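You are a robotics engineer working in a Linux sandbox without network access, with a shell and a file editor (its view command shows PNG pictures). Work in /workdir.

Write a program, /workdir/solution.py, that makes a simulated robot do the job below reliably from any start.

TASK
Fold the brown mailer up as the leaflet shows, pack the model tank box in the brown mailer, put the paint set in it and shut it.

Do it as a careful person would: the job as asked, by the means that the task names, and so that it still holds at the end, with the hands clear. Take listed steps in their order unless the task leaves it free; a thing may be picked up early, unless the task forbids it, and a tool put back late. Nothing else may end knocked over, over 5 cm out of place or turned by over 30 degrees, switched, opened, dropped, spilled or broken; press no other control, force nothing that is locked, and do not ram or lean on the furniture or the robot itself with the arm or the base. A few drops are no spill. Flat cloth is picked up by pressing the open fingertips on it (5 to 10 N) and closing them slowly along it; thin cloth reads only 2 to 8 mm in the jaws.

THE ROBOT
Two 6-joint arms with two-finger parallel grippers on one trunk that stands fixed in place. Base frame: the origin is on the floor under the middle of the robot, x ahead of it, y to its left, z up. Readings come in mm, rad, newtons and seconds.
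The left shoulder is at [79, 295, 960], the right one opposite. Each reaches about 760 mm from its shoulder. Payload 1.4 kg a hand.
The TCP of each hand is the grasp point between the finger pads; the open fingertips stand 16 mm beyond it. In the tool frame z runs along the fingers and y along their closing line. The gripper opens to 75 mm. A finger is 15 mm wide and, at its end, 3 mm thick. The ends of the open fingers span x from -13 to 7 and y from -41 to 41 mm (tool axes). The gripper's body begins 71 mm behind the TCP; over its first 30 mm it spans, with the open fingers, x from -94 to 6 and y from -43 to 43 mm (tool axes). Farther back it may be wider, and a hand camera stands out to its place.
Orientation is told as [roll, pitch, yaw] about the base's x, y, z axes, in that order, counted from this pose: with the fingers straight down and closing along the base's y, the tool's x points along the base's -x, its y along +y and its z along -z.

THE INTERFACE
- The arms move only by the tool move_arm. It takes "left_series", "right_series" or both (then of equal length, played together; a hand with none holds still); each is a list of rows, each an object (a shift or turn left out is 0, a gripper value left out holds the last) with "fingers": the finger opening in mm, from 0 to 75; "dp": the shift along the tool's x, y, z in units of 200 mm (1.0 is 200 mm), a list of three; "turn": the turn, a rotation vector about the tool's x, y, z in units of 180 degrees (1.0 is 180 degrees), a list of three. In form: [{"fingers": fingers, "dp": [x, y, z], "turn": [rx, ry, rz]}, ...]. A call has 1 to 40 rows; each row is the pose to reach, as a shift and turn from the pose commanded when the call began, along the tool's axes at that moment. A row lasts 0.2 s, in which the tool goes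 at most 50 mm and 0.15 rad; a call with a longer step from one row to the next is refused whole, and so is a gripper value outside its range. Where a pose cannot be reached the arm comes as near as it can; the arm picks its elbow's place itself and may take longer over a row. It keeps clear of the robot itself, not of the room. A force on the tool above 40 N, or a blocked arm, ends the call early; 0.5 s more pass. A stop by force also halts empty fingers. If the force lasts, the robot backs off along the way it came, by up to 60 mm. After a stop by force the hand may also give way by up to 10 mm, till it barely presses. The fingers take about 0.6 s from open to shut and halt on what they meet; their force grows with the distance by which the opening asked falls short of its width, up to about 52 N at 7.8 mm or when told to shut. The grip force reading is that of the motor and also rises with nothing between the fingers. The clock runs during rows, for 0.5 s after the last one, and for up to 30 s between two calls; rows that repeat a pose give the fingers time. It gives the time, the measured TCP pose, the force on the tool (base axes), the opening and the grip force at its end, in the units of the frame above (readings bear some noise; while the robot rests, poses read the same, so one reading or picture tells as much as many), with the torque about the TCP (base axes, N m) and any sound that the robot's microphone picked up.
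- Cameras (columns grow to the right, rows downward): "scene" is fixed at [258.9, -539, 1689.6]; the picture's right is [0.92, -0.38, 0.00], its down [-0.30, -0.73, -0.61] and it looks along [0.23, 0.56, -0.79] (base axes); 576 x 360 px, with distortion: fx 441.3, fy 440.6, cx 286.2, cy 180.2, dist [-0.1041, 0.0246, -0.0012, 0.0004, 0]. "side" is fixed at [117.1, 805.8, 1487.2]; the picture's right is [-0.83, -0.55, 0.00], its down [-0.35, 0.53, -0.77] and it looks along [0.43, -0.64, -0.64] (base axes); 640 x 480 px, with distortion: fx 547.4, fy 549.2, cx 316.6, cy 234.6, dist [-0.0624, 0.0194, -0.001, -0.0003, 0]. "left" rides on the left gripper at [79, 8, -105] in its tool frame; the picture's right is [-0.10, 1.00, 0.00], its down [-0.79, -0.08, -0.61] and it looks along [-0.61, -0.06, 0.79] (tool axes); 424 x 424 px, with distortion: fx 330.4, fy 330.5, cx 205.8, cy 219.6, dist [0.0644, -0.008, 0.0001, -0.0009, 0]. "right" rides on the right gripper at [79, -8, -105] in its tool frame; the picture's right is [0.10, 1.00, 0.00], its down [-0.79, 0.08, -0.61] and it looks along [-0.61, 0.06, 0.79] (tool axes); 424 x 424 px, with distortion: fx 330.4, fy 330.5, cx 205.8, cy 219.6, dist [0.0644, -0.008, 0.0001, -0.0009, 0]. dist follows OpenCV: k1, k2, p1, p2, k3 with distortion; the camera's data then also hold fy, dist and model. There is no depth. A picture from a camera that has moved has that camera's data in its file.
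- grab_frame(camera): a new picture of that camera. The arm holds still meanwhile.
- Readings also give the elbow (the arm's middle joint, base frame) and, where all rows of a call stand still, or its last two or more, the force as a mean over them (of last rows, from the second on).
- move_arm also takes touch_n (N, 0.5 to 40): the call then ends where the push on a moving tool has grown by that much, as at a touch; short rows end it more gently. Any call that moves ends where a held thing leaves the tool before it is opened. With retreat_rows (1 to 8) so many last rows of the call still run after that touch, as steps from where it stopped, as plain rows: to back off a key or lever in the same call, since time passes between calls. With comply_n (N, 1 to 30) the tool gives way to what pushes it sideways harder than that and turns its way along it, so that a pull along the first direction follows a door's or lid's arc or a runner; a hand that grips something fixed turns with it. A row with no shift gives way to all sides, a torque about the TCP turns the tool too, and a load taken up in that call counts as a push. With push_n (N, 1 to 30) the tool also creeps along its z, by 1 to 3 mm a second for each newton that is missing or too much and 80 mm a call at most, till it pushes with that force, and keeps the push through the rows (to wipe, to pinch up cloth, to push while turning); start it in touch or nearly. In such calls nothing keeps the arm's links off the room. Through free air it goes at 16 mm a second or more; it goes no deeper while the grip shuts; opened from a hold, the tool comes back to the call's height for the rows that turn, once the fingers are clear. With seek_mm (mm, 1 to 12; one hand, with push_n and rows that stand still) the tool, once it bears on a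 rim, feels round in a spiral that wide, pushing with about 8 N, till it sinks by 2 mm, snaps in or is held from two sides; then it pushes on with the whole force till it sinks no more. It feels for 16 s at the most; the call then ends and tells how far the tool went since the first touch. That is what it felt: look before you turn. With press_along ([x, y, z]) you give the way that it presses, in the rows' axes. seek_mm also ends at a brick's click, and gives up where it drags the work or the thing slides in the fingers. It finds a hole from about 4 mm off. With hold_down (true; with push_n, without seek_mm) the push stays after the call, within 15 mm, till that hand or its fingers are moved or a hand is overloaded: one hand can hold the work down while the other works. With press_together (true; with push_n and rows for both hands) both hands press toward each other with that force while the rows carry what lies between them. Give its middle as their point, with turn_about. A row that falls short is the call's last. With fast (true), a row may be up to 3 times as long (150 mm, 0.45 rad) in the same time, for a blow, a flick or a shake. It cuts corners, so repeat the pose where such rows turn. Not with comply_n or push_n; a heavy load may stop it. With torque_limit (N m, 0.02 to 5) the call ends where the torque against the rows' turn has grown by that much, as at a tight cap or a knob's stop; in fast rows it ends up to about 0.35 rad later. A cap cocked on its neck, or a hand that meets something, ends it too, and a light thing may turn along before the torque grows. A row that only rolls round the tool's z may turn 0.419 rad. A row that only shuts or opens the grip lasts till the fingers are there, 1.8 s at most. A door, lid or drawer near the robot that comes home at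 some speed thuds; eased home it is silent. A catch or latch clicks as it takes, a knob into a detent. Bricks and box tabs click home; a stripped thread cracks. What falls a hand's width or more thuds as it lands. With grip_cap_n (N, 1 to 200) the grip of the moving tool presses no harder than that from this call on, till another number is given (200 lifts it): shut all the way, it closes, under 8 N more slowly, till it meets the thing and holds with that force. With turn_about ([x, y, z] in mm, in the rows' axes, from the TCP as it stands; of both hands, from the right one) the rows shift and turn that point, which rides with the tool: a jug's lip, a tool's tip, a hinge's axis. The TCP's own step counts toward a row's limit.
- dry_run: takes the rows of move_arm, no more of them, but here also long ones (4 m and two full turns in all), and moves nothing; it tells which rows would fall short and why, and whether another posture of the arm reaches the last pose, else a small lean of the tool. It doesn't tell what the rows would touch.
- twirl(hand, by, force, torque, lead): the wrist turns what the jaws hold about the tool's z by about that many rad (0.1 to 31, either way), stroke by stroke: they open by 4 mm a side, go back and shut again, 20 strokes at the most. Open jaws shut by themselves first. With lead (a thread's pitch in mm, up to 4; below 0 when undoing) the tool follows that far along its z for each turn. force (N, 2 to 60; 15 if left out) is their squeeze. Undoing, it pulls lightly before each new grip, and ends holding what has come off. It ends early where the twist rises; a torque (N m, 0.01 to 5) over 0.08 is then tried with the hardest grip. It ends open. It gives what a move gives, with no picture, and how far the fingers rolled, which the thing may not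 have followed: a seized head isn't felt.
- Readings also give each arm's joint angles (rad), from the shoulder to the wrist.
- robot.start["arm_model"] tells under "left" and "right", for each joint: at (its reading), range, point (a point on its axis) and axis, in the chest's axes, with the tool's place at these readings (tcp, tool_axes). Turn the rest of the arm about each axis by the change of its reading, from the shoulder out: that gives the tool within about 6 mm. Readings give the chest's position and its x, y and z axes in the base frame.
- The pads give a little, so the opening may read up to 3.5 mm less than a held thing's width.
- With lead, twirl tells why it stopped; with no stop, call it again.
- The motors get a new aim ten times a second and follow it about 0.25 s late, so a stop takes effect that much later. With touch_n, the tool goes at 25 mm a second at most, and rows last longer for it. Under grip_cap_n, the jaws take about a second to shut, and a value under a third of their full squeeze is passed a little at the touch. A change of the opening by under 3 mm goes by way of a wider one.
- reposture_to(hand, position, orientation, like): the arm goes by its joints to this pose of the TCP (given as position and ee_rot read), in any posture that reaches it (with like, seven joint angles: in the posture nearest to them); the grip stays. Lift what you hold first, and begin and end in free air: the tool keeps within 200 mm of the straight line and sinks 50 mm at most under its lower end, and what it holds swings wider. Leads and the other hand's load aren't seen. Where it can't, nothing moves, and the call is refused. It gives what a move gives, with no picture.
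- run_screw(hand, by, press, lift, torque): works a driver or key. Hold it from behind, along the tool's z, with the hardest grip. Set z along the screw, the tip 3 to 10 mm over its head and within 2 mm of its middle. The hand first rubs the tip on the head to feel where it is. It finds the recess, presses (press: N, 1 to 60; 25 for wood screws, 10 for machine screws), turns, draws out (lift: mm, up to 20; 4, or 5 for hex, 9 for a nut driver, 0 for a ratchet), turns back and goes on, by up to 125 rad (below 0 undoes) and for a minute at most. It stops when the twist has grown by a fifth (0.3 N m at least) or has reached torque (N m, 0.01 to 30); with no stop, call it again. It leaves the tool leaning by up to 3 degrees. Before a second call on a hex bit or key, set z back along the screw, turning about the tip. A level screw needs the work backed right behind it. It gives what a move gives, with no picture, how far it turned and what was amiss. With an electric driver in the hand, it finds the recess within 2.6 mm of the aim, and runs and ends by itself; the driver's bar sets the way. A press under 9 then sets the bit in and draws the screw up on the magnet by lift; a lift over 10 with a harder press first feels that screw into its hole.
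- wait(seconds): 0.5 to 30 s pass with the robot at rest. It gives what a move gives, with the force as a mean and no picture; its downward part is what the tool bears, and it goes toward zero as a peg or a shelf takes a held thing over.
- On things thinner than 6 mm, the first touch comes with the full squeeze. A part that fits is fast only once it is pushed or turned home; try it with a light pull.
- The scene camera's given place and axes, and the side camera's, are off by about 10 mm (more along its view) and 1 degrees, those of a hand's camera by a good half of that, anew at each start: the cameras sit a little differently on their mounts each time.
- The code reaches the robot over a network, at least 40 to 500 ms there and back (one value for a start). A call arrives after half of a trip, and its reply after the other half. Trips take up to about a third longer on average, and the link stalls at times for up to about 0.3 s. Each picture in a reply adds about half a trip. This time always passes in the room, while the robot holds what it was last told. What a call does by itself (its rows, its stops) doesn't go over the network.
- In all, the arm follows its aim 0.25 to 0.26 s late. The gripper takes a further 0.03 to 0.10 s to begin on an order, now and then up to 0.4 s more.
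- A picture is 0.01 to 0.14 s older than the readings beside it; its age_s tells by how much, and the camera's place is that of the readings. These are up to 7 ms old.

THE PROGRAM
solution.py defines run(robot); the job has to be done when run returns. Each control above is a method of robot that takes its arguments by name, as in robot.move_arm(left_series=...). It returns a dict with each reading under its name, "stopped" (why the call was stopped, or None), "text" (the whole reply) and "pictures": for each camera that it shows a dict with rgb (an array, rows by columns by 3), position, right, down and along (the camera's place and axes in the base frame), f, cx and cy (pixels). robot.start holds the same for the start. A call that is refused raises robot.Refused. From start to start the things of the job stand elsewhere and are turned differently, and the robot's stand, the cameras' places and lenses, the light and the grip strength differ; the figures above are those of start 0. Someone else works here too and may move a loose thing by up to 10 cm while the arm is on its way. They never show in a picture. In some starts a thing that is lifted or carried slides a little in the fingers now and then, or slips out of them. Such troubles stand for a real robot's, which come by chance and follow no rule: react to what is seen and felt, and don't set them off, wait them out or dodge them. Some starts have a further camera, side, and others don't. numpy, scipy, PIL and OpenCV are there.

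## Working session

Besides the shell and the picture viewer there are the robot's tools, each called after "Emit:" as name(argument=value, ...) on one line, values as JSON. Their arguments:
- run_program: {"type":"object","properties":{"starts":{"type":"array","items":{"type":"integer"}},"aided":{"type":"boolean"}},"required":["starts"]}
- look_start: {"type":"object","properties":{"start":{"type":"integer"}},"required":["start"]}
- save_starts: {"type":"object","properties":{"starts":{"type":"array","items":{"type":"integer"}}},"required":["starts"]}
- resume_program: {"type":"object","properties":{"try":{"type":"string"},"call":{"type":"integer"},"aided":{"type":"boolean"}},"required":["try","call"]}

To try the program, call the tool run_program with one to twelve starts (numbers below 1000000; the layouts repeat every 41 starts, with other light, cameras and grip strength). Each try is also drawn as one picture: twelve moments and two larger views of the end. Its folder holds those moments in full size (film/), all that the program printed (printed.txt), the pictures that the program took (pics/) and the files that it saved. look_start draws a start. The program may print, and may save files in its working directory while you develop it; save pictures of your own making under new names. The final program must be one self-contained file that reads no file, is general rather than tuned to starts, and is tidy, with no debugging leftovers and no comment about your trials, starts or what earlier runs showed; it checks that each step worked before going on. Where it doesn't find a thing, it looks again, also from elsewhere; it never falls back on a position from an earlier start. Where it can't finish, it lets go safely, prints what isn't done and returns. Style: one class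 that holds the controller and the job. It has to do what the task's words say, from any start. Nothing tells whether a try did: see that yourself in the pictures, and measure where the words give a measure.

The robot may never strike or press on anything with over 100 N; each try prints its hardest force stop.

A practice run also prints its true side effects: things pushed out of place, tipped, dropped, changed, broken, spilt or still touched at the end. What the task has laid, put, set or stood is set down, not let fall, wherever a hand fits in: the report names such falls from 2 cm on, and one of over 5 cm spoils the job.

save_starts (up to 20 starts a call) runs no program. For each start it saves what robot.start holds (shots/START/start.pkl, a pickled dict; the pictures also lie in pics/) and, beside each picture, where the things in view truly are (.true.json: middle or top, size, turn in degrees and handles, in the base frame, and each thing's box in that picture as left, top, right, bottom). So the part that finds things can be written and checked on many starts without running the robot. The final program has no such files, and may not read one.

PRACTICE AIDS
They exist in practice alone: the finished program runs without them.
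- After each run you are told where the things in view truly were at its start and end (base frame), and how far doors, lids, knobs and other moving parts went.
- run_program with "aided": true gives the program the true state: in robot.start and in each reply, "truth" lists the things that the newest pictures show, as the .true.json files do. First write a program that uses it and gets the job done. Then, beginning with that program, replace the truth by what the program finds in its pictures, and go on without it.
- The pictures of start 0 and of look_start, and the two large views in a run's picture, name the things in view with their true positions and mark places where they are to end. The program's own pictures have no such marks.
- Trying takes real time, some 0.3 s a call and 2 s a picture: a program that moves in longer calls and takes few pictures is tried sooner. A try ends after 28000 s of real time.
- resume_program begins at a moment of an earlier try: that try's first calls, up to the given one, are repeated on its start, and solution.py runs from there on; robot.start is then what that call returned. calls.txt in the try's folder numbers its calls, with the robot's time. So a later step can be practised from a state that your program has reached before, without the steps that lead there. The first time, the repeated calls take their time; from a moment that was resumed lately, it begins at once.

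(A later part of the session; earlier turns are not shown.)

```bash
cd /workdir; cat src/a_head.py src/g_steps.py
```

```text
"""Folds the mailer blank, packs the tank box and the paint set in it and shuts it.

Mailer frame: u to the right, v towards the lid, z up from the underside of the base (mm).
Hand poses are written for the right hand in that frame and mirrored for the left one.
"""
import re
from collections import namedtuple
from functools import partial

import cv2
import numpy as np
from scipy.ndimage import gaussian_filter, gaussian_filter1d, map_coordinates
from scipy.optimize import least_squares
from scipy.spatial.transform import Rotation

HANDS = ("left", "right")
SIDE = {"left": -1, "right": 1}
OTHER = {"left": "right", "right": "left"}
U, V, Z = np.eye(3)
TABLE = 750.0
CARD = 3.0
DOWN = np.diag([-1.0, 1.0, -1.0])               # the tool's axes at zero roll, pitch and yaw
JOINTS = [0, 1, 3, 4, 5, 6]
STIFFNESS = np.array([72.0, 68.0, 67.0, 11.5, 12.0, 10.0])      # N m / rad
SLACK = np.radians([0.18, 0.68, 0.40, 0.27, 0.34, 0.30])        # by which a joint trails its aim
FLEX = np.radians([0.0, 0.08, 0.15, 0.45, 0.0, 0.0])            # per N m, unseen by the readings
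BENT = np.radians(27)                           # a straighter elbow gives false force stops
TIP = np.array([0.0, 0.0, 15.5])
POINT = np.array([5.0, 0.0, 15.3])              # the fingertips' leading corner
WALL = 60.3
WING = 29.0                                     # the most that the wing is bent while it serves as a handle

# Right half of the blank: name, parent, point on the crease, direction across it, outline.
# The outline runs anticlockwise from one end of the crease to the other.
PANELS = [
    ("front", "base", (0, -51.5), (0, -1), [(-86.5, -51.5), (-86.5, -111.8), (86.5, -111.8), (86.5, -51.5)]),
    ("back", "base", (0, 51.5), (0, 1), [(86.5, 51.5), (86.5, 112.4), (-86.5, 112.4), (-86.5, 51.5)]),
    ("lid", "back", (0, 112.4), (0, 1), [(77.2, 112.4), (77.2, 212.1), (-77.2, 212.1), (-77.2, 112.4)]),
    ("tuck", "lid", (0, 212.1), (0, 1), [(73, 212.1), (73, 250), (70.5, 259), (64, 265.4), (55, 268), (-55, 268),
                                         (-64, 265.4), (-70.5, 259), (-73, 250), (-73, 212.1)]),
    ("front ear", "front", (85, -80), (1, 0), [(85, -110), (109, -108.5), (133, -94), (133, -58), (130, -55), (85, -54.5)]),
    ("back ear", "back", (85, 80), (1, 0), [(85, 54.5), (130, 55), (133, 58), (133, 94), (109, 108.5), (85, 110)]),
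    ("outer", "base", (88.3, 0), (1, 0), [(88.3, -53), (149.4, -53), (149.4, 53), (88.3, 53)]),
    ("top", "outer", (149.4, 0), (1, 0), [(149.4, -49.2), (156.1, -49.2), (156.1, 49.2), (149.4, 49.2)]),
    ("inner", "top", (156.1, 0), (1, 0), [(156.1, -49), (216, -46), (216, 46), (156.1, 49)]),
    ("wing", "lid", (77.2, 160), (1, 0), [(77.2, 115), (90, 117.8), (100, 122.7), (110.3, 130.6), (120.3, 141.7),
                                          (130.2, 157), (130, 187.5), (77.2, 206.5)]),
]
# The angles that the folds may pass through; a side's three creases spring back together.
COURSES = {"front": {"front": (0, 100)}, "back": {"back": (0, 100)}, "lid": {"lid": (-25, 50)}, "tuck": {"tuck": (-15, 75)},
           "closure": {"lid": (-15, 55, 62, 93), "tuck": (48, 44, 115, 88)}}
for _hand in HANDS:
    COURSES.update({f"{_hand} {name}": {f"{_hand} {name}": (-40, 115)} for name in ("front ear", "back ear", "wing")})
    COURSES[f"{_hand} side"] = {f"{_hand} outer": (0, 47, 90), f"{_hand} top": (0, 37, 82), f"{_hand} inner": (0, 66, 98)}

TANK, PAINTS = "model tank box", "paint set"
SIZE = {TANK: np.array([125.0, 54.0, 21.0]), PAINTS: np.array([100.0, 44.0, 17.0])}
PACKER = {TANK: "left", PAINTS: "right"}
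BASE = [(-88.3, -51.5), (88.3, -51.5), (88.3, 51.5), (-88.3, 51.5)]

# Layout of the estimated state: joint zeros, camera mounts, the mailer's pose, its folds, one picture's own error.
ZERO = {"left": slice(0, 6), "right": slice(6, 12)}
MOUNT = {"left": slice(12, 18), "right": slice(18, 24), "scene": slice(24, 30), "side": slice(30, 36)}
POSE, FOLDS, WOBBLE = slice(36, 42), slice(42, 58), slice(58, 64)
UNCALIBRATED = np.r_[[0.04] * 12, ([0.012] * 3 + [5, 5, 8]) * 2, ([0.02] * 3 + [10, 10, 15]) * 2, [1e-4] * 28]

# Middles and half sizes of the robot's platform and of its shoulders.
BODY = [((0, 0, 840), (172, 450, 25)), ((65, 300, 930), (55, 55, 90)), ((65, -300, 930), (55, 55, 90))]

CELL = 5.0
CELLS = np.stack(np.meshgrid(np.arange(0, 950, CELL), np.arange(-600, 700, CELL), [TABLE], indexing="ij"), -1)[:, :, 0]

OUTLINE, STEP, GROOVE = range(3)                # card before something else, card before card, a flat crease

Carried = namedtuple("Carried", "name held origin pitch")
Edges = namedtuple("Edges", "numbers kinds points pixels normals")
Spot = namedtuple("Spot", "pose opening wrench")
Panel = namedtuple("Panel", "name parent pivot axis outline normals limits")


class Trouble(Exception):
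    """A step did not go as planned."""


def turn(axis, degrees):
    return cv2.Rodrigues(np.radians(degrees) * np.asarray(axis, float))[0]


def frame(rotation=np.eye(3), position=(0, 0, 0)):
    pose = np.eye(4)
    pose[:3, :3], pose[:3, 3] = rotation, position
    return pose


def screw(x):
    return frame(cv2.Rodrigues(np.array(x[:3], float))[0], x[3:6])


def rotvec(rotation):
    return Rotation.from_matrix(rotation).as_rotvec()


def carry(pose, points):
    return np.asarray(points, float) @ pose[:3, :3].T + pose[:3, 3]


def inverse(pose):
    return frame(pose[:3, :3].T, -pose[:3, :3].T @ pose[:3, 3])


def unit(vectors):
    vectors = np.asarray(vectors, float)
    return vectors / (np.linalg.norm(vectors, axis=-1, keepdims=True) + 1e-12)


def dot(first, second):
    return (first * second).sum(-1)


def polar(degrees):
    return np.cos(np.radians(degrees)), np.sin(np.radians(degrees))


def near_pad(gap):
    """The tip of the pad on the -v side of a hand whose camera is towards +u."""
    return POINT + (0, gap / 2, 0)


def far_pad(gap):
    return POINT - (0, gap / 2, 0)


class MailerJob:
    def __init__(self, robot):
        self.robot = robot
        self.reading = robot.start
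        self.arms = {hand: self.arm_model(hand) for hand in HANDS}
        self.aim = {hand: self.read_pose(hand) for hand in HANDS}
        self.joints = {hand: self.read_joints(hand) for hand in HANDS}
        self.drift = {hand: np.zeros(6) for hand in HANDS}
        self.wrench = {hand: np.zeros(6) for hand in HANDS}
        self.opening = {hand: 75.0 for hand in HANDS}
        self.panels = self.cut_panels()
        self.index = {panel.name: k for k, panel in enumerate(self.panels)}
        self.marks = self.edge_marks()
        self.state = np.zeros(64)
        self.spread = np.diag(UNCALIBRATED ** 2)
        self.cameras = [camera for camera in ("scene", "side") if camera in robot.start["pictures"]]
        self.edge, self.lane = 0.0, 0.0
        self.obstacles = []
        self.things = {}
        self.load = {hand: np.zeros((0, 4)) for hand in HANDS}
        self.carried = {}
        self.known = np.zeros(16)
        self.white = {}
        self.clicked, self.latched, self.taken = set(), set(), set()
        self.unsure = set()

    # ------------------------------------------------------------------ the job, step by step

    def survey(self):
        """Finds the blank, the table and the two things, and calibrates the hands and cameras."""
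        self.restart(slice(None), 0, UNCALIBRATED)
        self.place(frame(position=(400, 0, TABLE)), 100)
        self.park(*HANDS)
        fixed = [self.snap(camera) for camera in self.cameras]
        shots = fixed + [self.snap(hand) for hand in HANDS]
        self.place(self.search(shots), 30)
        self.mark_room(self.table_edge(shots) - 20)
        shots += self.calibrate()
        self.restart(slice(0, 24), self.state[:24], 1e-5)
        for shot in fixed:
            self.fit_or_keep(shot, (10, 6), start=self.search([shot], 70))
        self.restart(slice(24, 36), self.state[24:36], 1e-5)
        self.mark_room(self.table_edge(shots))
        for name in SIZE:
            pose, misfit = min((self.see_thing(shot, name) for shot in shots), key=lambda found: found[1])
            if misfit < 6:
                self.things[name] = pose
        self.park(*HANDS)

    def resting_place(self, name):
        """Where the thing is out of the way of the folding."""
        if name == TANK:
            return np.array([max(self.edge + 130, 320), self.lane + 385, TABLE])
        ahead, aside = self.things[name][:2, 3]
        return np.array([max(ahead, self.site(0, 358, 60)[0, 3] + 275), min(aside, self.lane - 185), TABLE])

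    def in_the_way(self, name):
        """Whether the thing lies where the fingers work, or where the blank will sweep as it is turned."""
        zones = [(14, 225, 55), (20, 302, 35), (14, -225, 55), (140, -185, 55), (-20, -45, 280 if abs(self.spin_left()) > 50 else 0)]
        place = self.things[name][:2, 3] - self.site(0, 358, 60)[:2, 3]
        return any(np.linalg.norm(place - zone[:2]) < zone[2] + np.hypot(*SIZE[name][:2]) / 2 for zone in zones)

    def make_room(self):
        for name, hand in PACKER.items():
            if name in self.things and not self.in_the_way(name):
                continue
            self.find_thing(name)
            for _ in range(3):
                target = self.resting_place(name)
                if self.in_the_way(name) and np.linalg.norm(target - self.things[name][:3, 3]) > 20:
                    self.pull_thing(hand, name, target)
                    self.find_thing(name)
            self.park(hand)

    def spin_left(self):
        return np.degrees(rotvec(self.site(-90, 388, 60)[:3, :3] @ self.box()[:3, :3].T))[2]

    def lay_out(self):
        """Brings the blank to where both hands reach it, with its lid away from the robot."""
        site = self.site(-90, 388, 60)
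        for tried in range(8):
            spin = self.spin_left()
            if max(abs(spin) / 4, np.linalg.norm(self.box()[:3, 3] - site[:3, 3]) / 10) < 1 + tried / 4:
                return self.park(*HANDS)
            target = site
            if abs(spin) > 50:
                aside = np.array([max(335, self.edge + 65), self.lane - 45, TABLE])
                there = np.linalg.norm(self.box()[:3, 3] - aside) < 50
                target = frame(turn(Z, there * np.clip(spin, -50, 50)) @ self.box()[:3, :3], aside)
            self.drag(target)
            hand = "right" if self.lane < 0 else "left"
            self.park(OTHER[hand])
            self.look(hand)
        raise Trouble("the blank does not come round")

    def raise_front(self):
        if self.fold("front") > 45:
            return
        hand = "right" if self.lane < 0 else "left"
        for _ in range(7):
            if self.fold("front") > 17:
                break
            self.pry_front(hand)
            if not self.check(self.snap(hand), "front"):
                self.look(hand, "front")
        else:
            raise Trouble("the front wall does not stay up")
        self.look(hand, "front")
        self.swing_front(hand, self.site(-100 if hand == "right" else -92, 358, 60))
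        self.look(hand, "front")
        self.park(*HANDS)
        if self.fold("front") < 45:
            raise Trouble("the front wall fell back")

    def take_front(self, hand):
        """Takes hold of the front wall; if that is turned too far away, the other hand first turns it back."""
        if min(self.solve(hand, self.on_front(hand, rise=rise).pose)[1] for rise in (0, 75)) < 0.15:
            other = OTHER[hand]
            self.park(hand)
            self.hold_front(other)
            self.carry_to(other, self.site(-90, 372, 65))
            self.drop_front(other)
            self.look(other)
            self.park(other)
        self.hold_front(hand)

    def bring(self, holder, target, *folds):
        """The holder takes the mailer to the target by its front wall and keeps hold of it."""
        self.take_front(holder)
        self.carry_to(holder, target)
        self.look(OTHER[holder], *folds)

    def raise_back(self):
        if self.fold("back") < 20:
            self.bring("left", self.site(-100, 358, 60))
            self.take_wing()
            self.drop_front("left")
            self.look("left")
            self.lift_back()
            self.look("right", "back")
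            if self.fold("back") < 20:
                raise Trouble("the back wall fell back")
        for force in (22, 24.5, 27):
            if self.fold("back") < 82.5:
                self.press_back(force)
                self.look("right", "back")
        if self.fold("back") < 72:
            raise Trouble("the back wall does not stay up")

    def fold_ear(self, hand, wall):
        name = f"{hand} {wall} ear"
        for _ in range(4):
            if self.fold(name) > 74:
                return
            if wall == "front":
                self.stroke_ear(hand, wall, (0, 45, 2, 0), 170)
            elif self.fold(name) < 35:
                self.stroke_ear(hand, wall, (-90, 52, 8, -25), 115)
            else:
                self.stroke_ear(hand, wall, (12, 46, 24, -6), 170)
            self.look(hand, name, *["back"] * (hand == "right"))
        if self.fold(name) <= 74:
            raise Trouble(f"the {name} does not stay in")

    def close_side(self, hand):
        holder, side = OTHER[hand], hand + " side"
        if hand not in self.clicked or self.fold(hand + " outer") < 78:
            self.latched.discard(hand)
            ears = [f"{hand} back ear", f"{hand} front ear"] * (self.fold(hand + " outer") < 25)
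            self.bring(holder, self.site(-90, 372, 65), *ears)
            for name in ears:
                self.fold_ear(hand, name.split()[1])
            for tried in range(3):
                self.clicked.discard(hand)
                if hand == "right":
                    self.nudge_back()
                    self.look(hand, "back")
                self.roll_side(hand)
                self.look(hand, side)
                if hand not in self.clicked and self.fold(hand + " outer") > 78:
                    self.seat_side(hand, 25)
                    self.look(hand, side)
                if self.fold(hand + " outer") > 78 and (hand in self.clicked or tried and self.fold(hand + " top") > 78):
                    break
            else:
                raise Trouble(f"the {side} does not latch")
            self.drop_front(holder)
        self.park(holder)
        self.seat_side(hand, 3)
        self.look(hand, side)
        if self.fold(hand + " outer") < 78:
            raise Trouble(f"the {side} sprang open")
        self.latched.add(hand)
        for name, degrees in (("outer", 89), ("top", 86), ("inner", 95), ("front ear", 89), ("back ear", 89)):
            self.expect(f"{hand} {name}", degrees, 1)

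    def lies_inside(self, name, height):
        """Looks into the mailer from above."""
        hand = PACKER[name]
        self.travel(**{hand: self.within_reach(hand, self.spot(self.side(hand), (45, -8, 150), self.tilted(0, 5, 6), 75))})
        pose, misfit = self.see_thing(self.snap(hand), name, height)
        return misfit < 6 and (np.abs(carry(inverse(self.box()), pose[:3, 3])[:2]) < (35, 28)).all()

    def pack(self, name, height):
        hand = PACKER[name]
        self.park(OTHER[hand])
        if name in self.taken and self.lies_inside(name, height):
            return
        self.take_front(hand)
        self.carry_to(hand, self.side(hand, self.facing(hand, self.site(0, 385, 90)[:3, 3])) @ frame(turn(Z, SIDE[hand] * 8)))
        self.drop_front(hand)
        self.look(hand)
        for _ in range(6):
            self.find_thing(name)
            grasp = self.choose_grasp(hand, name)
            if grasp:
                break
            place = self.things[name][:3, 3]
            way = (self.resting_place(name) if name == TANK else (440, min(place[1], self.lane - 175), TABLE)) - place
            part = next((part for part in (0.4, 0.6, 0.8) if self.choose_grasp(hand, name, part * way, 0.15)), 1.0)
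            self.pull_thing(hand, name, place + part * way)
        else:
            raise Trouble(f"the {name} cannot be taken where it lies")
        self.taken.add(name)
        self.pick(hand, name, *grasp)
        self.put(hand, self.side(hand), np.array([0, 1, height]))
        self.look(hand)
        if not self.lies_inside(name, height):
            raise Trouble(f"the {name} does not lie in the mailer")

    def close_wing(self, hand):
        holder, name = OTHER[hand], hand + " wing"
        self.park(hand)
        self.bring(holder, self.site(-90 - 8 * SIDE[hand], 378, 62, np.clip(self.lane + 20, 0, 85) * (hand == "right")))
        for _ in range(4):
            self.look(hand, "lid", name, high=True)
            if self.fold(name) > 84:
                break
            self.fold_wing(hand)
        else:
            raise Trouble(f"the {name} does not stay in")
        self.drop_front(holder)
        self.look(hand)

    def shut(self):
        if self.fold("lid") < 58:
            self.park("right")
            self.look("left")
            self.hold_side("left")
            for _ in range(3):
                self.look("right", *["lid"] * (self.fold("lid") < 20), "tuck", high=True)
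                if self.fold("tuck") > 42 or self.fold("lid") > 20:
                    break
                self.bend_tuck("right")
            else:
                raise Trouble("the tuck does not stay bent")
            self.shut_lid("right")
            self.look("right", "closure", high=True)
        for _ in range(3):
            if self.fold("lid") < 58:
                raise Trouble("the tuck did not go in")
            self.press_lid("right")
            self.look("right", "closure", high=True)
            if self.fold("back") + self.fold("lid") > 168:
                return
        raise Trouble("the lid does not stay down")

    def let_go(self):
        """Sets down what is carried, opens the fingers and takes the hands up and away."""
        for hand in HANDS:
            try:
                if hand in self.carried:
                    self.put(hand, self.carried[hand].origin, np.zeros(3))
                self.leave(hand)
                self.grip(hand, min(75, max(self.opening[hand], self.reading[hand + "_opening"] + 22)), cap=200, rest=2)
                for _ in range(2):
                    if self.gaps(hand, self.joints[hand], self.opening[hand])[:3].min() < 25:
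                        self.move(pace=15, **{hand: self.here(hand, 45 * Z)})
            except Trouble as trouble:
                print(f"While letting go: {trouble}")
        for hand in HANDS:
            try:
                self.park(hand)
            except Trouble as trouble:
                print(f"While letting go: {trouble}")

    def attempt(self, title, step, hand, folds):
        """Runs a step; after trouble it lets go, looks at the folds that the step touches, and tries again."""
        for tried in range(4):
            try:
                if self.carried:
                    raise Trouble("a hand is not free")
                if tried and hand:
                    self.look(hand, *folds, high="closure" in folds)
                    self.park(hand)
                step()
                return True
            except (Trouble, self.robot.Refused) as trouble:
                print(f"Could not {title} yet: {trouble}")
                self.let_go()
        return False

    def run(self):
        steps = [("find the mailer", self.survey, None, []),
                 ("make room", self.make_room, None, []),
                 ("lay the blank out", self.lay_out, "left", []),
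                 ("raise the front wall", self.raise_front, "right", ["front"]),
                 ("raise the back wall", self.raise_back, "right", ["front", "back", "right wing"])]
        steps += [(f"close the {hand} side", partial(self.close_side, hand), hand,
                   [f"{hand} side"] + ["front", "back"] * (hand == "right") + [f"{hand} back ear", f"{hand} front ear"])
                  for hand in ("right", "left")]
        steps += [(f"pack the {name}", partial(self.pack, name, height), PACKER[name], [])
                  for name, height in ((TANK, CARD), (PAINTS, CARD + SIZE[TANK][2]))]
        steps += [(f"fold the {hand} wing", partial(self.close_wing, hand), hand, []) for hand in HANDS]
        steps += [("shut the lid", self.shut, "right", ["closure"])]
        for k, step in enumerate(steps):
            if not self.attempt(*step):
                print("Not done: " + "; ".join(title for title, *_ in steps[k:]) + ".")
                return
        self.let_go()
        print("The mailer is folded, packed and shut.")
```

```bash
cd /workdir; cat src/b_arm.py
```

```text
    # ------------------------------------------------------------------ the arms

    def arm_model(self, hand):
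        model, start = self.robot.start["arm_model"][hand], self.robot.start
        chest = frame(np.array(start["chest axes"], float).T, start["chest position"])
        tool = frame(Rotation.from_matrix(np.array(model["tool_axes"]).T).as_matrix(), model["tcp"])
        ends = np.array(model["range"])[JOINTS]
        ends[2, 0] = BENT
        return {"axes": unit(np.array(model["axis"])[JOINTS] @ chest[:3, :3].T),
                "points": carry(chest, np.array(model["point"])[JOINTS]), "tool": chest @ tool,
                "at": np.array(model["at"])[JOINTS], "range": ends}

    def read_pose(self, hand):
        rotation = Rotation.from_euler("xyz", self.reading[hand + "_ee_rot"]).as_matrix() @ DOWN
        return frame(rotation, self.reading[hand + "_position"])

    def read_joints(self, hand):
        return np.array(self.reading[hand + "_joint angles"], float)[JOINTS]

    def chain(self, hand, joints):
        """The tool's pose and each joint's axis and place, by the robot's own model."""
        arm, link, axes, points = self.arms[hand], np.eye(4), [], []
        for axis, point, angle in zip(arm["axes"], arm["points"], joints - arm["at"]):
            axes.append(link[:3, :3] @ axis)
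            points.append(carry(link, point))
            rotation = cv2.Rodrigues(axis * angle)[0]
            link = link @ frame(rotation, point - rotation @ point)
        return link @ arm["tool"], np.array(axes), np.array(points)

    def true_chain(self, hand, joints):
        """As chain, with the calibrated joint zeros and the sag under the arm's weight."""
        tool, axes, points = self.chain(hand, joints)
        weights = np.array([[1, 1, 0, 0, 0, 0], [1, 1, 1, 0, 0, 0], [1] * 6]) * np.array([[0.012], [0.008], [0.008]])
        levers = np.array([points[2], points[3], carry(tool, (-40, 0, -140))])[:, None] - points
        load = ((levers[..., 0] * axes[:, 1] - levers[..., 1] * axes[:, 0]) * weights).sum(0)
        return self.chain(hand, joints + self.state[ZERO[hand]] + FLEX * load)

    def tool(self, hand):
        return self.true_chain(hand, self.read_joints(hand))[0]

    def solve(self, hand, pose, joints=None):
        """Joint readings that truly bring the tool to the pose, and their least margin to a joint's end."""
        if joints is None:
            bearing = SIDE[hand] * np.arctan2(*(pose[:2, 3] - self.arms[hand]["points"][0, :2])[::-1])
            roll = SIDE[hand] * np.arctan2(pose[1, 0] + pose[0, 1], pose[1, 1] - pose[0, 0])
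            joints = np.array([bearing, 0.4, 1.6, 1.0, 1.57, (bearing + roll + np.pi) % (2 * np.pi) - np.pi])
        for _ in range(40):
            tool, axes, points = self.true_chain(hand, joints)
            error = np.r_[pose[:3, 3] - tool[:3, 3], 200 * rotvec(pose[:3, :3] @ tool[:3, :3].T)]
            if np.linalg.norm(error) < 0.05:
                ends = self.arms[hand]["range"]
                return joints, min((joints - ends[:, 0]).min(), (ends[:, 1] - joints).min())
            jacobian = np.vstack([np.cross(axes, tool[:3, 3] - points).T, 200 * axes.T])
            step = np.linalg.solve(jacobian.T @ jacobian + 10 * np.eye(6), jacobian.T @ error)
            joints = joints + step / max(1.0, np.abs(step).max() / 0.4)
        return joints, -1.0

    def reach(self, hand, pose, joints=None):
        """As solve; if the pose lies a little beyond the arm's range, the fingertips keep their place and the hand leans."""
        found, margin = self.solve(hand, pose, joints)
        if margin > 0.03:
            return found

        def miss(joints):
            tool = self.true_chain(hand, joints)[0]
            return np.r_[carry(tool, TIP) - carry(pose, TIP), 20 * rotvec(tool[:3, :3] @ pose[:3, :3].T)]

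        ends = self.arms[hand]["range"].T + [[0.03], [-0.03]]
        nearest = least_squares(miss, np.clip(found if joints is None else joints, *ends), bounds=ends)
        if np.linalg.norm(nearest.fun) > 5:
            raise Trouble(f"the {hand} hand cannot reach {np.round(pose[:3, 3])}")
        return nearest.x

    @staticmethod
    def spot(base, point, rotation, opening, at=TIP, push=(0, 0, 0)):
        """The hand with its point `at` on `point`, pushing there; given in the frame `base`, which may be a mirrored one."""
        axes, lever = base[:3, :3], rotation @ np.asarray(at, float)
        pose = frame(axes @ rotation @ np.diag([1.0, np.sign(np.linalg.det(axes)), 1.0]), carry(base, point - lever))
        force = axes @ np.asarray(push, float)
        return Spot(pose, opening, np.r_[force, np.cross(axes @ lever, force) / 1000])

    def here(self, hand, shift=(0, 0, 0), opening=None):
        """Where the hand is meant to be now, shifted along the base's axes."""
        pose = frame(position=shift) @ self.true_chain(hand, self.joints[hand])[0]
        return Spot(pose, self.opening[hand] if opening is None else opening, np.zeros(6))

    def move(self, pace=30.0, rest=0, cap=None, **paths):
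        """Takes the hands through their spots in straight lines, by up to `pace` mm a row."""
        paths = {hand: [path] if isinstance(path, Spot) else path for hand, path in paths.items()}
        last = {hand: self.here(hand)._replace(wrench=self.wrench[hand]) for hand in paths}
        joints = {hand: self.joints[hand] for hand in paths}
        tracks = {hand: [] for hand in paths}
        for k in range(max(map(len, paths.values()))):
            goal = {hand: path[min(k, len(path) - 1)] for hand, path in paths.items()}
            steps = {hand: inverse(last[hand].pose) @ goal[hand].pose for hand in paths}
            count = int(max(max(np.linalg.norm(step[:3, 3]) / pace, np.linalg.norm(rotvec(step[:3, :3])) / 0.12,
                                np.linalg.norm((goal[hand].wrench - last[hand].wrench)[:3]) / 8)
                            for hand, step in steps.items())) + 1
            for hand, step in steps.items():
                for part in np.arange(1, count + 1) / count:
                    pose = last[hand].pose @ screw(part * np.r_[rotvec(step[:3, :3]), step[:3, 3]])
                    joints[hand] = self.reach(hand, pose, joints[hand])
                    wrench = (1 - part) * last[hand].wrench + part * goal[hand].wrench
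                    tracks[hand].append((joints[hand], goal[hand].opening, wrench))
            last = goal
        self.play({hand: track + track[-1:] * rest for hand, track in tracks.items()}, cap)

    def land(self, hand, goal):
        """Sets the hand down on the spot first and only then loads it; gives by how much higher it came to rest."""
        self.move(pace=8, rest=1, **{hand: Spot(frame(position=-4 * Z) @ goal.pose, goal.opening, np.zeros(6))})
        rise = float(np.clip(self.tool(hand)[2, 3] - goal.pose[2, 3], -4, 4))
        parts = np.linspace(0, 1, int(np.linalg.norm(goal.wrench[:3]) / 2.5) + 2)[1:]
        self.move(rest=1, **{hand: [Spot(frame(position=rise * Z) @ goal.pose, goal.opening, part * goal.wrench) for part in parts]})
        if self.tool(hand)[2, 3] < goal.pose[2, 3] - 9:
            raise Trouble(f"the {hand} hand found nothing to press on")
        return rise

    def leave(self, hand, *path, pace=15):
        """Unloads the hand where it is, and only then moves it away."""
        self.move(pace=pace, **{hand: [self.here(hand)] * 2 + list(path)})

    def play(self, tracks, cap=None):
        """Runs joint tracks, aiming beyond them by what the joints' friction and the wanted push take up."""
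        aims = {}
        for hand, track in tracks.items():
            before, drift, aims[hand] = self.joints[hand], self.drift[hand], []
            for joints, opening, wrench in track:
                drift = np.clip(drift + 3 * (joints - before), -SLACK, SLACK)
                tool, axes, points = self.chain(hand, joints)
                torques = np.cross(axes, tool[:3, 3] - points) @ wrench[:3] / 1000 + axes @ wrench[3:]
                ends = self.arms[hand]["range"]
                aim = np.clip(joints + drift + torques / STIFFNESS, ends[:, 0] + 0.012, ends[:, 1] - 0.012)
                aims[hand].append(self.chain(hand, aim)[0])
                before = joints
            self.joints[hand], self.opening[hand], self.wrench[hand] = track[-1]
            self.drift[hand] = drift
        self.play_rows([{hand: (aims[hand][k], tracks[hand][k][1]) for hand in tracks} for k in range(len(track))], cap)

    def play_rows(self, aims, cap, tries=4):
        """Cuts the way through the aims (pose and opening for each hand) into rows and calls of the allowed length."""
        rows, last = [], self.aim
        for aim in aims:
            steps = {hand: inverse(last[hand]) @ pose for hand, (pose, _) in aim.items()}
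            steps = {hand: np.r_[rotvec(step[:3, :3]), step[:3, 3]] for hand, step in steps.items()}
            count = int(max(max(np.linalg.norm(s[:3]) / 0.148, np.linalg.norm(s[3:]) / 49.5) for s in steps.values())) + 1
            rows += [{hand: (last[hand] @ screw(steps[hand] * n / count), aim[hand][1]) for hand in aim}
                     for n in range(1, count + 1)]
            last = {hand: pose for hand, (pose, _) in aim.items()}
        for first in range(0, len(rows), 40):
            self.send(rows[first:first + 40], cap, tries)

    def send(self, rows, cap, tries=4):
        orders = {} if cap is None else {"grip_cap_n": cap}
        for hand in rows[0]:
            steps = [(inverse(self.aim[hand]) @ row[hand][0], row[hand][1]) for row in rows]
            orders[hand + "_series"] = [{"fingers": float(opening), "dp": (step[:3, 3] / 200).tolist(),
                                         "turn": (rotvec(step[:3, :3]) / np.pi).tolist()} for step, opening in steps]
        self.reading = self.robot.move_arm(**orders)
        cause, text = self.reading["stopped"], self.reading["text"]
        if "click" in (self.reading.get("heard") or ""):
            self.clicked.update(rows[0])
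        done = int(re.search(r"row (\d+)", cause + " row 1")[1]) if cause else len(rows)
        self.aim.update({hand: pose for hand, (pose, _) in rows[done - 1].items()})
        self.unsure.update(hand for hand in rows[0] if cause or f"{hand} hand out of reach" in text)
        short = [float(mm) + 100 * float(rad) for mm, rad in re.findall(r"short by ([\d.]+) mm and ([\d.]+) rad", text)]
        if not cause and max(short, default=0) < 15:
            return
        for hand in {hand for hand in HANDS if f"{hand} hand" in (cause or "")} | set(rows[0]):
            self.aim[hand] = self.read_pose(hand)
        if cause and tries >= (1 if "left the tool" in cause else 4):
            return self.play_rows(rows[done - 1:], cap, tries - 1)
        for hand in rows[0]:
            self.joints[hand], self.drift[hand], self.wrench[hand] = self.read_joints(hand), np.zeros(6), np.zeros(6)
        raise Trouble(f"a move was cut short: {cause or 'a pose was out of reach'}")

    def anchor(self, hand):
        """After a stop the robot's aim is not known exactly; gives it anew, absolutely, once the hand is in free air."""
        aim, off = self.aim[hand], self.chain(hand, self.joints[hand])[0][:3, 3] - self.read_pose(hand)[:3, 3]
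        if hand in self.unsure or np.linalg.norm(off) > 7:
            angles = Rotation.from_matrix(aim[:3, :3] @ DOWN).as_euler("xyz")
            try:
                self.reading = self.robot.reposture_to(hand=hand, position=aim[:3, 3].tolist(), orientation=angles.tolist(),
                                                       like=self.reading[hand + "_joint angles"])
                self.unsure.discard(hand)
            except self.robot.Refused:
                pass

    def settle(self, *hands):
        """Nudges hands in free air until they are within a millimetre or so of where they are meant to be."""
        for _ in range(2):
            tracks = {}
            for hand in hands:
                wanted, joints = self.joints[hand], self.read_joints(hand)
                miss = self.chain(hand, wanted)[0][:3, 3] - self.chain(hand, joints)[0][:3, 3]
                if np.linalg.norm(miss) > 1.3:
                    error, lead = wanted - joints, self.drift[hand] + wanted - joints
                    lead = np.where(lead * error > 0, np.maximum(abs(lead), 0.7 * SLACK), SLACK) * np.sign(error)
                    tracks[hand] = np.where(abs(error) > 0.001, np.clip(lead, -0.03, 0.03), self.drift[hand])
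            if not tracks:
                return
            self.drift.update(tracks)
            self.play_rows([{hand: (self.chain(hand, self.joints[hand] + lead)[0], self.opening[hand])
                             for hand, lead in tracks.items()}], None)

    def grip(self, hand, opening, cap=None, rest=0):
        self.play({hand: [(self.joints[hand], opening, self.wrench[hand])] * (1 + rest)}, cap)
        return self.reading[hand + "_opening"]

    # ------------------------------------------------------------------ keeping clear

    @staticmethod
    def hull(hand, opening):
        """Balls (x, y, z, radius) in tool axes that make up the hand."""
        rows = [(14, -3, 1.5), (5, -11, 2.5), (-4, -18, 3), (-16, -25, 4), (-30, -33, 5.5), (-45, -45, 7.5), (-62, -70, 10)]
        balls = [(x, side * (opening / 2 + r), z, r) for z, far, r in rows for side in (-1, 1)
                 for x in np.linspace(far, 7 - r, 2 + int(-far / 12))]
        balls += [(x, y, -86, 15) for x in np.linspace(-79, -9, 5) for y in (-28, -9, 9, 28)]
        balls += [(-44, 0, z, 35) for z in (-130, -160, -190)]
        balls += [(x, -8 * SIDE[hand], -105, r) for x, r in ((15, 12), (35, 12), (55, 12), (82, 24))]
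        return np.array(balls, float)

    def balls(self, hand, joints, opening):
        """The hand, wrist and forearm as balls in the base frame."""
        tool, axes, points = self.true_chain(hand, joints)
        hull = np.vstack([self.load[hand], self.hull(hand, opening)])
        wrist = points[4] - axes[4] * ((points[4] - points[3]) @ axes[4])
        arm = [np.r_[wrist + axes[4] * d, 35] for d in (-67, -33, 0, 33, 67)] + [np.r_[points[3], 54]]
        arm += [np.r_[points[3] + (points[2] - points[3]) * part, 32] for part in np.linspace(0.2, 1, 6)]
        return np.vstack([np.c_[carry(tool, hull[:, :3]), hull[:, 3]], arm])

    def card_gaps(self, balls):
        """For each panel, how far the nearest ball is from it."""
        gaps = []
        for panel, pose in zip(self.panels, self.panel_poses()):
            local = carry(inverse(pose), balls[:, :3])
            beside = np.maximum((local[:, :2] @ panel.normals.T - panel.limits).max(1), 0)
            gaps.append((np.hypot(beside, local[:, 2] - CARD / 2) - balls[:, 3]).min() - CARD / 2)
        return np.array(gaps)

    def room_gap(self, balls):
        """How far the balls are from the robot's own body and from the things that stand about."""
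        gaps = []
        things = [(pose @ frame(position=SIZE[name] * Z / 2), SIZE[name] / 2) for name, pose in self.things.items()]
        for pose, half in self.obstacles + things + [(frame(position=middle), half) for middle, half in BODY]:
            beyond = np.maximum(np.abs(carry(inverse(pose), balls[:, :3])) - half, 0)
            gaps.append((np.linalg.norm(beyond, axis=1) - balls[:, 3]).min())
        return min(gaps)

    @staticmethod
    def arm_gap(one, two):
        return (np.linalg.norm(one[:, None, :3] - two[:, :3], axis=2) - one[:, 3:] - two[:, 3]).min()

    def gaps(self, hand, joints, opening):
        balls, other = self.balls(hand, joints, opening), OTHER[hand]
        return np.array([(balls[:, 2] - balls[:, 3]).min() - TABLE, self.card_gaps(balls).min(), self.room_gap(balls),
                         self.arm_gap(balls, self.balls(other, self.joints[other], self.opening[other]))])

    def route(self, hand, goal):
        """A joint track to the goal that keeps clear of everything: straight if it can be, else by way of higher poses."""
        start, end = self.joints[hand], self.reach(hand, goal.pose)
        openings = (self.opening[hand], goal.opening)
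        ends = [self.gaps(hand, joints, opening) for joints, opening in zip((start, end), openings)]

        def lifted(joints, rise, back):
            pose = self.true_chain(hand, joints)[0]
            inward = unit((self.arms[hand]["points"][0] - pose[:3, 3]) * (1, 1, 0))
            found, margin = self.solve(hand, frame(position=rise * Z + back * inward) @ pose, joints)
            return np.clip(found, *(self.arms[hand]["range"].T + [[0.08], [-0.08]])) if margin > -0.8 else None

        def beside(joints):
            base = self.side(hand)
            behind = carry(inverse(base), self.true_chain(hand, joints)[0][:3, 3])[1] > 80
            found, margin = self.solve(hand, self.spot(base, (245, 150, 180) if behind else (215, -5, 180), self.tilted(0, 10), 0).pose)
            return found if margin > 0.08 else None

        def leg(first, second):
            reach = np.linalg.norm(self.chain(hand, second)[0][:3, 3] - self.chain(hand, first)[0][:3, 3])
            return list(np.linspace(first, second, int(max(reach / 40, np.abs(second - first).max() / 0.12)) + 2)[1:])

        best = (-np.inf, None)
        detours = [(0, 0), (40, 0), (80, 20), (60, 80), (130, 40), (110, 120), (200, 100), (180, 180), (250, 60)]
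        for n, (rise, back) in enumerate(detours + detours[:4]):
            vias = [lifted(joints, rise, back) for joints in (start, end)] if rise else []
            if n >= len(detours):
                vias[1:1] = [beside(joints) for joints in (start, end)]
            stops = [start] + [via for via in vias if via is not None] + [end]
            track = sum((leg(a, b) for a, b in zip(stops, stops[1:])), [])
            places = np.array([self.chain(hand, joints)[0][:3, 3] for joints in [start] + track])
            slack = np.inf
            for joints, place in zip(track, places[1:]):
                away = np.linalg.norm(place - places[[0, -1]], axis=1)
                wanted = np.minimum(22, np.min([gap - 3 + 0.15 * d for gap, d in zip(ends, away)], axis=0))
                slack = min(slack, (self.gaps(hand, joints, goal.opening) - wanted).min())
                if slack < best[0]:
                    break
            if slack > best[0]:
                best = (slack, track)
            if slack >= 0:
                break
        if best[0] < -12:
            raise Trouble(f"the {hand} hand finds no clear way")
        return [(joints, goal.opening, np.zeros(6)) for joints in best[1]]

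    def travel(self, **goals):
        """Takes the hands through free air to their goals, together where they stay apart."""
        tracks = {hand: self.route(hand, goal) for hand, goal in goals.items()}
        count = max(map(len, tracks.values()))
        tracks = {hand: track + track[-1:] * (count - len(track)) for hand, track in tracks.items()}
        if len(tracks) == 2 and min(self.arm_gap(self.balls("left", *a[:2]), self.balls("right", *b[:2]))
                                    for a, b in zip(tracks["left"], tracks["right"])) < 20:
            for hand, goal in goals.items():
                self.travel(**{hand: goal})
        else:
            self.play({hand: track + track[-1:] for hand, track in tracks.items()})
            for hand in goals:
                self.anchor(hand)
```

```bash
cd /workdir; cat src/f_pack.py src/f_shut.py
```

```text
    # ------------------------------------------------------------------ the contents

    def facing(self, hand, point):
        """A frame at the point with u towards the hand's shoulder."""
        way = (self.arms[hand]["points"][0] - point) * SIDE[hand]
        return self.side(hand, frame(turn(Z, np.degrees(np.arctan2(way[1], way[0]))), point))

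    def ease_at(self, hand, name, spots):
        """The hand's ease at these spots on the thing, with regard to everything else."""
        pose = self.things.pop(name)
        ease = self.ease(hand, spots, slice(1, None))
        self.things[name] = pose
        return ease

    def choose_grasp(self, hand, name, shift=(0, 0, 0), least=0.0):
        """The frame (u along the thing) and the pitch at which the hand can take it across its middle, if any."""
        options = []
        for pitch in (20, 30, 10, 40):
            for flip in (0, 180):
                base = self.side(hand, frame(position=shift) @ self.things[name] @ frame(turn(Z, flip)))
                spots = [self.spot(base, z * Z, self.tilted(0, pitch), 75, POINT) for z in (4, 50)]
                options.append((self.ease_at(hand, name, spots), base, pitch))
        ease, base, pitch = max(options, key=lambda option: option[0])
        return (base, pitch) if ease > least else None

    def pull_thing(self, hand, name, target):
        """Slides the thing to the target under two fingertips, set as near to its middle as the arm reaches."""
        pose, size = self.things[name], SIZE[name]
        toward = np.sign(carry(inverse(pose), self.arms[hand]["points"][0]))
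        shift = target - pose[:3, 3]

        def spot(way, moved=0, rise=0, push=(0, 0, 0)):
            inset, pitch = way
            base = self.facing(hand, carry(pose, toward * np.maximum(size / 2 - inset, 0) * (1, 1, 0)) + moved * shift)
            return self.spot(base, (size[2] + rise) * Z, self.tilted(0, pitch), 14, POINT, base[:3, :3].T @ push)

        eases = {(inset, pitch): min(0.02, self.ease_at(hand, name, [spot((inset, pitch), *at) for at in ((0, 0), (0, 16), (1, 0))]))
                 for inset in (62, 35, 22, 16) for pitch in (22, 10, 28)}
        way = max(eases, key=eases.get)
        if self.solve(hand, spot(way).pose)[1] < 0.1 and pose[0, 3] > 550:
            return self.rake_thing(hand, name)
        self.travel(**{hand: spot(way, 0, 16)})
        self.settle(hand)
        rise = self.land(hand, spot(way, push=-5 * Z))
        self.move(pace=12, rest=1, **{hand: spot(way, 1, rise, 2.4 * unit(shift) - 5 * Z)})
        self.lift_off(hand)
        self.things[name] = frame(pose[:3, :3], target)

    def rake_thing(self, hand, name):
        """Draws a far thing nearer with the hand on its side: one fingertip feels for the near face, the other presses on top."""
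        pose, size = self.things[name], SIZE[name]
        toward = carry(inverse(pose), self.arms[hand]["points"][0])[:2]
        face = np.abs(toward).argmax()
        base = self.facing(hand, carry(pose, np.r_[np.sign(toward) * (size[:2] / 2 - 20 * (np.arange(2) != face)), 0]))
        out = base[:3, :3].T @ pose[:3, face] * np.sign(toward[face])
        way = 1 if out[1] > 0 else -1

        def spot(pitch, off, z, wider=0, drawn=0, pull=0, press=0):
            gap = (size[2] - 2.5) / (0.95 * polar(pitch)[1]) - 3
            return self.spot(base, off * out + (drawn, 0, z), self.tilted(108 * way, pitch), gap + wider, (2, way * gap / 2, 15.3),
                             (pull, 0, -press))

        pitch = max((36, 40, 44, 48, 52), key=lambda pitch: min(0, self.ease_at(hand, name, [spot(pitch, -4, 8)])))
        self.travel(**{hand: spot(pitch, 16, 30, 6)})
        self.move(pace=8, **{hand: spot(pitch, 14, 9, 6)})
        self.settle(hand)
        self.move(pace=4, rest=1, **{hand: spot(pitch, -4, 9, 6)})
        self.move(pace=4, rest=1, **{hand: [spot(pitch, -4, 9), spot(pitch, -4, 2), spot(pitch, -4, 2, press=3)]})
        self.move(pace=6, **{hand: [spot(pitch, -4, 2, 0, 15, 1.2, 3), spot(pitch, -4, 2, 0, 110, 1.2, 3)]})
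        self.lift_off(hand, 40)
        self.things[name] = frame(position=100 * base[:3, 0]) @ pose

    def pick(self, hand, name, base, pitch):
        length, width, height = SIZE[name]

        def spot(z, opening):
            return self.spot(base, z * Z, self.tilted(0, pitch), opening, POINT)

        self.travel(**{hand: spot(50, 75)})
        self.move(pace=12, **{hand: spot(30, 75)})
        self.settle(hand)
        self.move(pace=8, **{hand: spot(4, 75)})
        self.settle(hand)
        if self.tool(hand)[2, 3] - self.here(hand).pose[2, 3] > 8:
            raise Trouble(f"the {hand} hand came down on the {name}")
        for _ in range(3):
            opening = self.grip(hand, width - 9, cap=22, rest=4)
            if self.reading[hand + "_grip_force"] > 12:
                break
        if abs(opening - width) > 6:
            raise Trouble(f"the {hand} hand missed the {name}")
        held = inverse(spot(4, 0).pose) @ self.things.pop(name)
        corners = [(u * (length - height) / 2, v * (width - height) / 2, height / 2) for u in np.linspace(-1, 1, 5) for v in (-1, 1)]
        self.load[hand] = np.c_[carry(held, corners), np.full(10, 0.7 * height)]
        self.carried[hand] = Carried(name, held, base, pitch)
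        self.move(pace=10, **{hand: spot(45, width - 9)})

    def slide(self, hand):
        """How the tool has to be moved to make up for the thing's having slid between the fingers."""
        name, held = self.carried[hand][:2]
        if abs(self.reading[hand + "_opening"] - SIZE[name][1]) > 6:
            self.unload(hand)
            raise Trouble(f"the {name} slipped out of the {hand} hand")
        pose, misfit = self.fit_block(self.snap(hand), name, self.tool(hand) @ held, [1, 3, 5])
        return held @ inverse(pose) @ self.tool(hand) if misfit < 3.8 else np.eye(4)

    def unload(self, hand):
        self.load[hand] = np.zeros((0, 4))
        del self.carried[hand]

    def put(self, hand, base, point):
        """Lowers the carried thing until it stands at the point, and lets go."""
        name, _, _, pitch = self.carried[hand]
        width, slide = SIZE[name][1], self.slide(hand)

        def spot(z, opening=width - 9, press=0):
            plain = self.spot(base, point + (z + 4) * Z, self.tilted(0, pitch), opening, POINT, -press * Z)
            return plain._replace(pose=plain.pose @ slide)

        rim = 74 - point[2] if point[2] else 20
        self.travel(**{hand: spot(rim + 10)})
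        slide = self.slide(hand)
        self.move(**{hand: spot(rim)})
        self.settle(hand)
        self.move(pace=10, rest=1, **{hand: [spot(8), spot(-3, press=1.5)]})
        if point[2] and self.tool(hand)[2, 3] - self.here(hand).pose[2, 3] > 14:
            self.move(pace=12, **{hand: spot(rim + 10)})
            raise Trouble(f"the {name} does not go down into the mailer")
        self.grip(hand, width + 9, cap=200, rest=2)
        self.unload(hand)
        self.move(pace=12, **{hand: [spot(2, width + 9), spot(rim + 5, width + 9)]})

    # ------------------------------------------------------------------ the lid

    def fold_wing(self, hand):
        """One fingertip sweeps the lid's wing round from behind, the other one backs the lid, and they pinch it flat."""
        base, name, lid = self.side(hand), hand + " wing", self.fold("lid")
        start, rotation = self.fold(name), self.tilted(0, 62)

        def sweeping(degrees, force=0, lean=0, clear=0, shift=(0, 0, 0)):
            point, onward = self.outside(hand, name, np.interp(degrees, (60, 85), (116, 120)), 164,
                                         clear + 3 * max(0, polar(degrees)[0]), {name: degrees, "lid": lid + lean})
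            return self.spot(base, point + shift, rotation, 54, (-2, 27, 15.3), force * onward)

        def pinching(degrees, clear, force=0, opening=None):
            point = self.outside(hand, name, 122, 164, 0, {name: degrees})[0]
            gap = self.outside(hand, "lid", 0, 164, clear, {})[0][1] - point[1]
            return self.spot(base, point, rotation, gap if opening is None else opening, (-2, gap / 2, 15.3), -force * U)

        def backing(u, gap):
            return self.spot(base, self.outside(hand, "lid", u, 164, 2, {})[0], rotation, gap, (-2, -gap / 2, 15.3))

        self.travel(**{hand: sweeping(start, clear=14, shift=(25, 0, 15))})
        self.move(pace=12, **{hand: sweeping(start, clear=14)})
        self.settle(hand)
        self.expect("back", 90, 3)
        sweep = [(10, 0.8, 5), (25, 1.7, 10), (45, 2, 10), (65, 2.4, 7), (85, 2.7, 2)]
        self.move(pace=10, **{hand: [sweeping(start)] + [sweeping(*row) for row in sweep if row[0] > start + 5]})
        self.move(pace=8, rest=1, **{hand: [pinching(*row) for row in ((100, 13, 2.8), (114, 7, 3), (128, 2, 2.7), (143, 1, 2.2), (157, 1, 1.5))]})
        self.move(cap=24, rest=5, **{hand: pinching(172, 1, 0, 0)})
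        if self.reading[hand + "_opening"] < 1.5:
            return self.leave(hand, self.here(hand, base[:3, :3] @ (100, 15, 0)))
        self.move(pace=12, cap=200, **{hand: [backing(32, 30), backing(34, 55), backing(40, 75), backing(115, 75)]})
        self.expect(name, 92, 10)

    def hold_side(self, hand):
        """Pins the mailer to the table by the top of a side wall, near its front end."""
        base, rotation, u = self.side(hand), self.tilted(0, 54), 83 if self.fold("lid") < 25 else 86
        self.travel(**{hand: self.spot(base, (u + 8, -34, 85), rotation, 20, (7, 0, 15))})
        self.move(pace=10, **{hand: self.spot(base, (u, -34, 72), rotation, 20, (7, 0, 15))})
        self.settle(hand)
        self.land(hand, self.spot(base, (u, -34, 64), rotation, 20, (7, 0, 15), -11 * Z))

    def bend_tuck(self, hand):
        """Grips the tuck from above and bends it as far over as the wrist goes."""
        lid, start, towards = self.fold("lid"), self.fold("tuck"), -SIDE[hand] * V

        def spot(degrees, lean=0, force=0, gap=3, opening=0, radius=32):
            crease = self.crease("tuck", towards, self.supposing(lid=lid + lean))
            return self.spot(crease, self.flap(25, radius, degrees, gap / 2)[0], self.tilted(0, 45, degrees - 90), opening,
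                             far_pad(gap), force * np.array([0, -1.3, -1]))

        self.travel(**{hand: spot(start, gap=40, opening=40, radius=75)})
        self.move(pace=12, **{hand: spot(start, gap=40, opening=40)})
        self.settle(hand)
        self.grip(hand, 0, cap=200, rest=3)
        self.check_grip(hand, "the tuck")
        bends = [spot(*row) for row in ((15, -8, 1.2), (30, -18, 2.2), (50, -22, 2.7), (70, -24, 3), (85, -25, 3.3),
                                        (94, -26, 3.5), (100, -26, 3.6), (106, -26, 3.7)) if row[0] > start]
        self.move(pace=10, rest=1, **{hand: [bend for bend in bends if self.solve(hand, bend.pose)[1] > 0.12]})
        self.move(pace=10, **{hand: [spot(80, -14, 1.5), spot(58, -2)]})
        self.grip(hand, 36, rest=2)
        self.move(**{hand: spot(58, -2, gap=36, opening=36, radius=80)})
        self.expect("tuck", 56, 10)

    def shut_lid(self, hand):
        """Presses the tuck under and leads it in behind the front wall, while the other hand braces the back wall."""
        base, holder, lid, tuck = self.side(hand), OTHER[hand], self.fold("lid"), min(self.fold("tuck"), 75)

        def on_tuck(lid, tuck, roll=0, press=0, shut=0, clear=62, back=91, shift=(0, 0, 0)):
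            folds = {"back": back, "lid": lid, "tuck": tuck}
            point = self.outside(hand, "tuck", 5, 250, 0, folds)[0]
            behind, onward = self.outside(hand, "lid", 5, 200, 0, folds)
            gap = min(62, clear + max(0, (point - behind) @ onward / -(np.r_[0, polar(roll)] @ onward)))
            push = press * np.cross(U, onward) + shut * onward
            return self.spot(base, point + shift, self.tilted(0, 30, roll), gap, near_pad(gap), push)

        def on_lid(lid, roll, gap, force):
            point, onward = self.outside(hand, "lid", 5, 175, 0, {"back": 91, "lid": lid})
            return self.spot(base, point, self.tilted(0, 30, roll), gap, far_pad(gap), force * onward)

        def bracing(u, clear=0, force=0):
            return self.spot(self.side(holder), (u, 54 + clear, 50), self.tilted(0, 47, 0, -6), 26, near_pad(32), -force * V)

        self.lift_off(holder, 25)
        self.travel(**{holder: bracing(135, 9)})
        now = {"back": self.fold("back")}
        self.travel(**{hand: on_tuck(lid, tuck, shift=(0, 30, 6), **now)})
        self.settle(hand)
        folding = [(6, 65, 0, 1.1, 0.4), (19, 75, 0, 2, 0.4), (26, 85, 0, 2.9, 0.2)]
        self.move(pace=8, **{hand: [on_tuck(lid, tuck, **now)] + [on_tuck(max(row[0], lid), *row[1:]) for row in folding if row[1] > tuck + 4]})
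        self.move(pace=20, **{holder: bracing(25, 9)})
        self.move(pace=4, **{holder: bracing(25)})
        folding = [(29, 98, 0, 3.6, 0.3, 10), (31, 110, 0, 3.9, 0.9, 4), (33, 121, 4, 3.7, 1.6, 1), (37, 132, 13, 3.4, 2.2, 0),
                   (52, 132, 27, 3.2, 2.4, 0)]
        self.move(pace=8, cap=12, **{hand: [on_tuck(*row) for row in folding], holder: bracing(25, 0, 1.5)})
        for shut in (2.6, 4.5, 6.5):
            self.move(pace=8, rest=2, **{hand: on_tuck(66, 132, 39, 3.1, shut, 0)})
            if self.tool(hand)[2, 3] - self.here(hand).pose[2, 3] < 5:
                break
        else:
            raise Trouble("the lid does not come down")
        self.move(pace=8, **{hand: [on_lid(69, 30, 39, 2.8), on_lid(73, 20, 46, 2.8), on_lid(77, 10, 54, 3)], holder: bracing(25)})
        self.move(pace=8, cap=200, rest=1, **{hand: [on_lid(82, 0, 62, 4), on_lid(91, 0, 62, 11)], holder: bracing(25, 9)})
        self.move(pace=20, **{holder: bracing(135, 9), hand: [self.here(hand), self.here(hand, 50 * Z)]})
        for name, degrees, doubt in (("front", 87, 3), ("back", 91, 2), ("lid", 88, 10), ("tuck", 90, 5)):
            self.expect(name, degrees, doubt)

    def press_lid(self, hand):
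        """Presses the lid home near its front edge."""
        lid = self.fold("lid")

        def spot(lid, clear=0, force=0):
            point, onward = self.outside(hand, "lid", 10, 196, clear, {"lid": lid})
            return self.spot(self.side(hand), point, self.tilted(0, 20), 0, POINT, force * onward)

        self.travel(**{hand: spot(lid, 20)})
        self.move(pace=8, **{hand: [spot(lid), spot((lid + 92) / 2, 0, 4), spot(93, 0, 6)]})
        self.move(rest=2, **{hand: spot(93, 0, 14)})
        self.lift_off(hand, 50)
```

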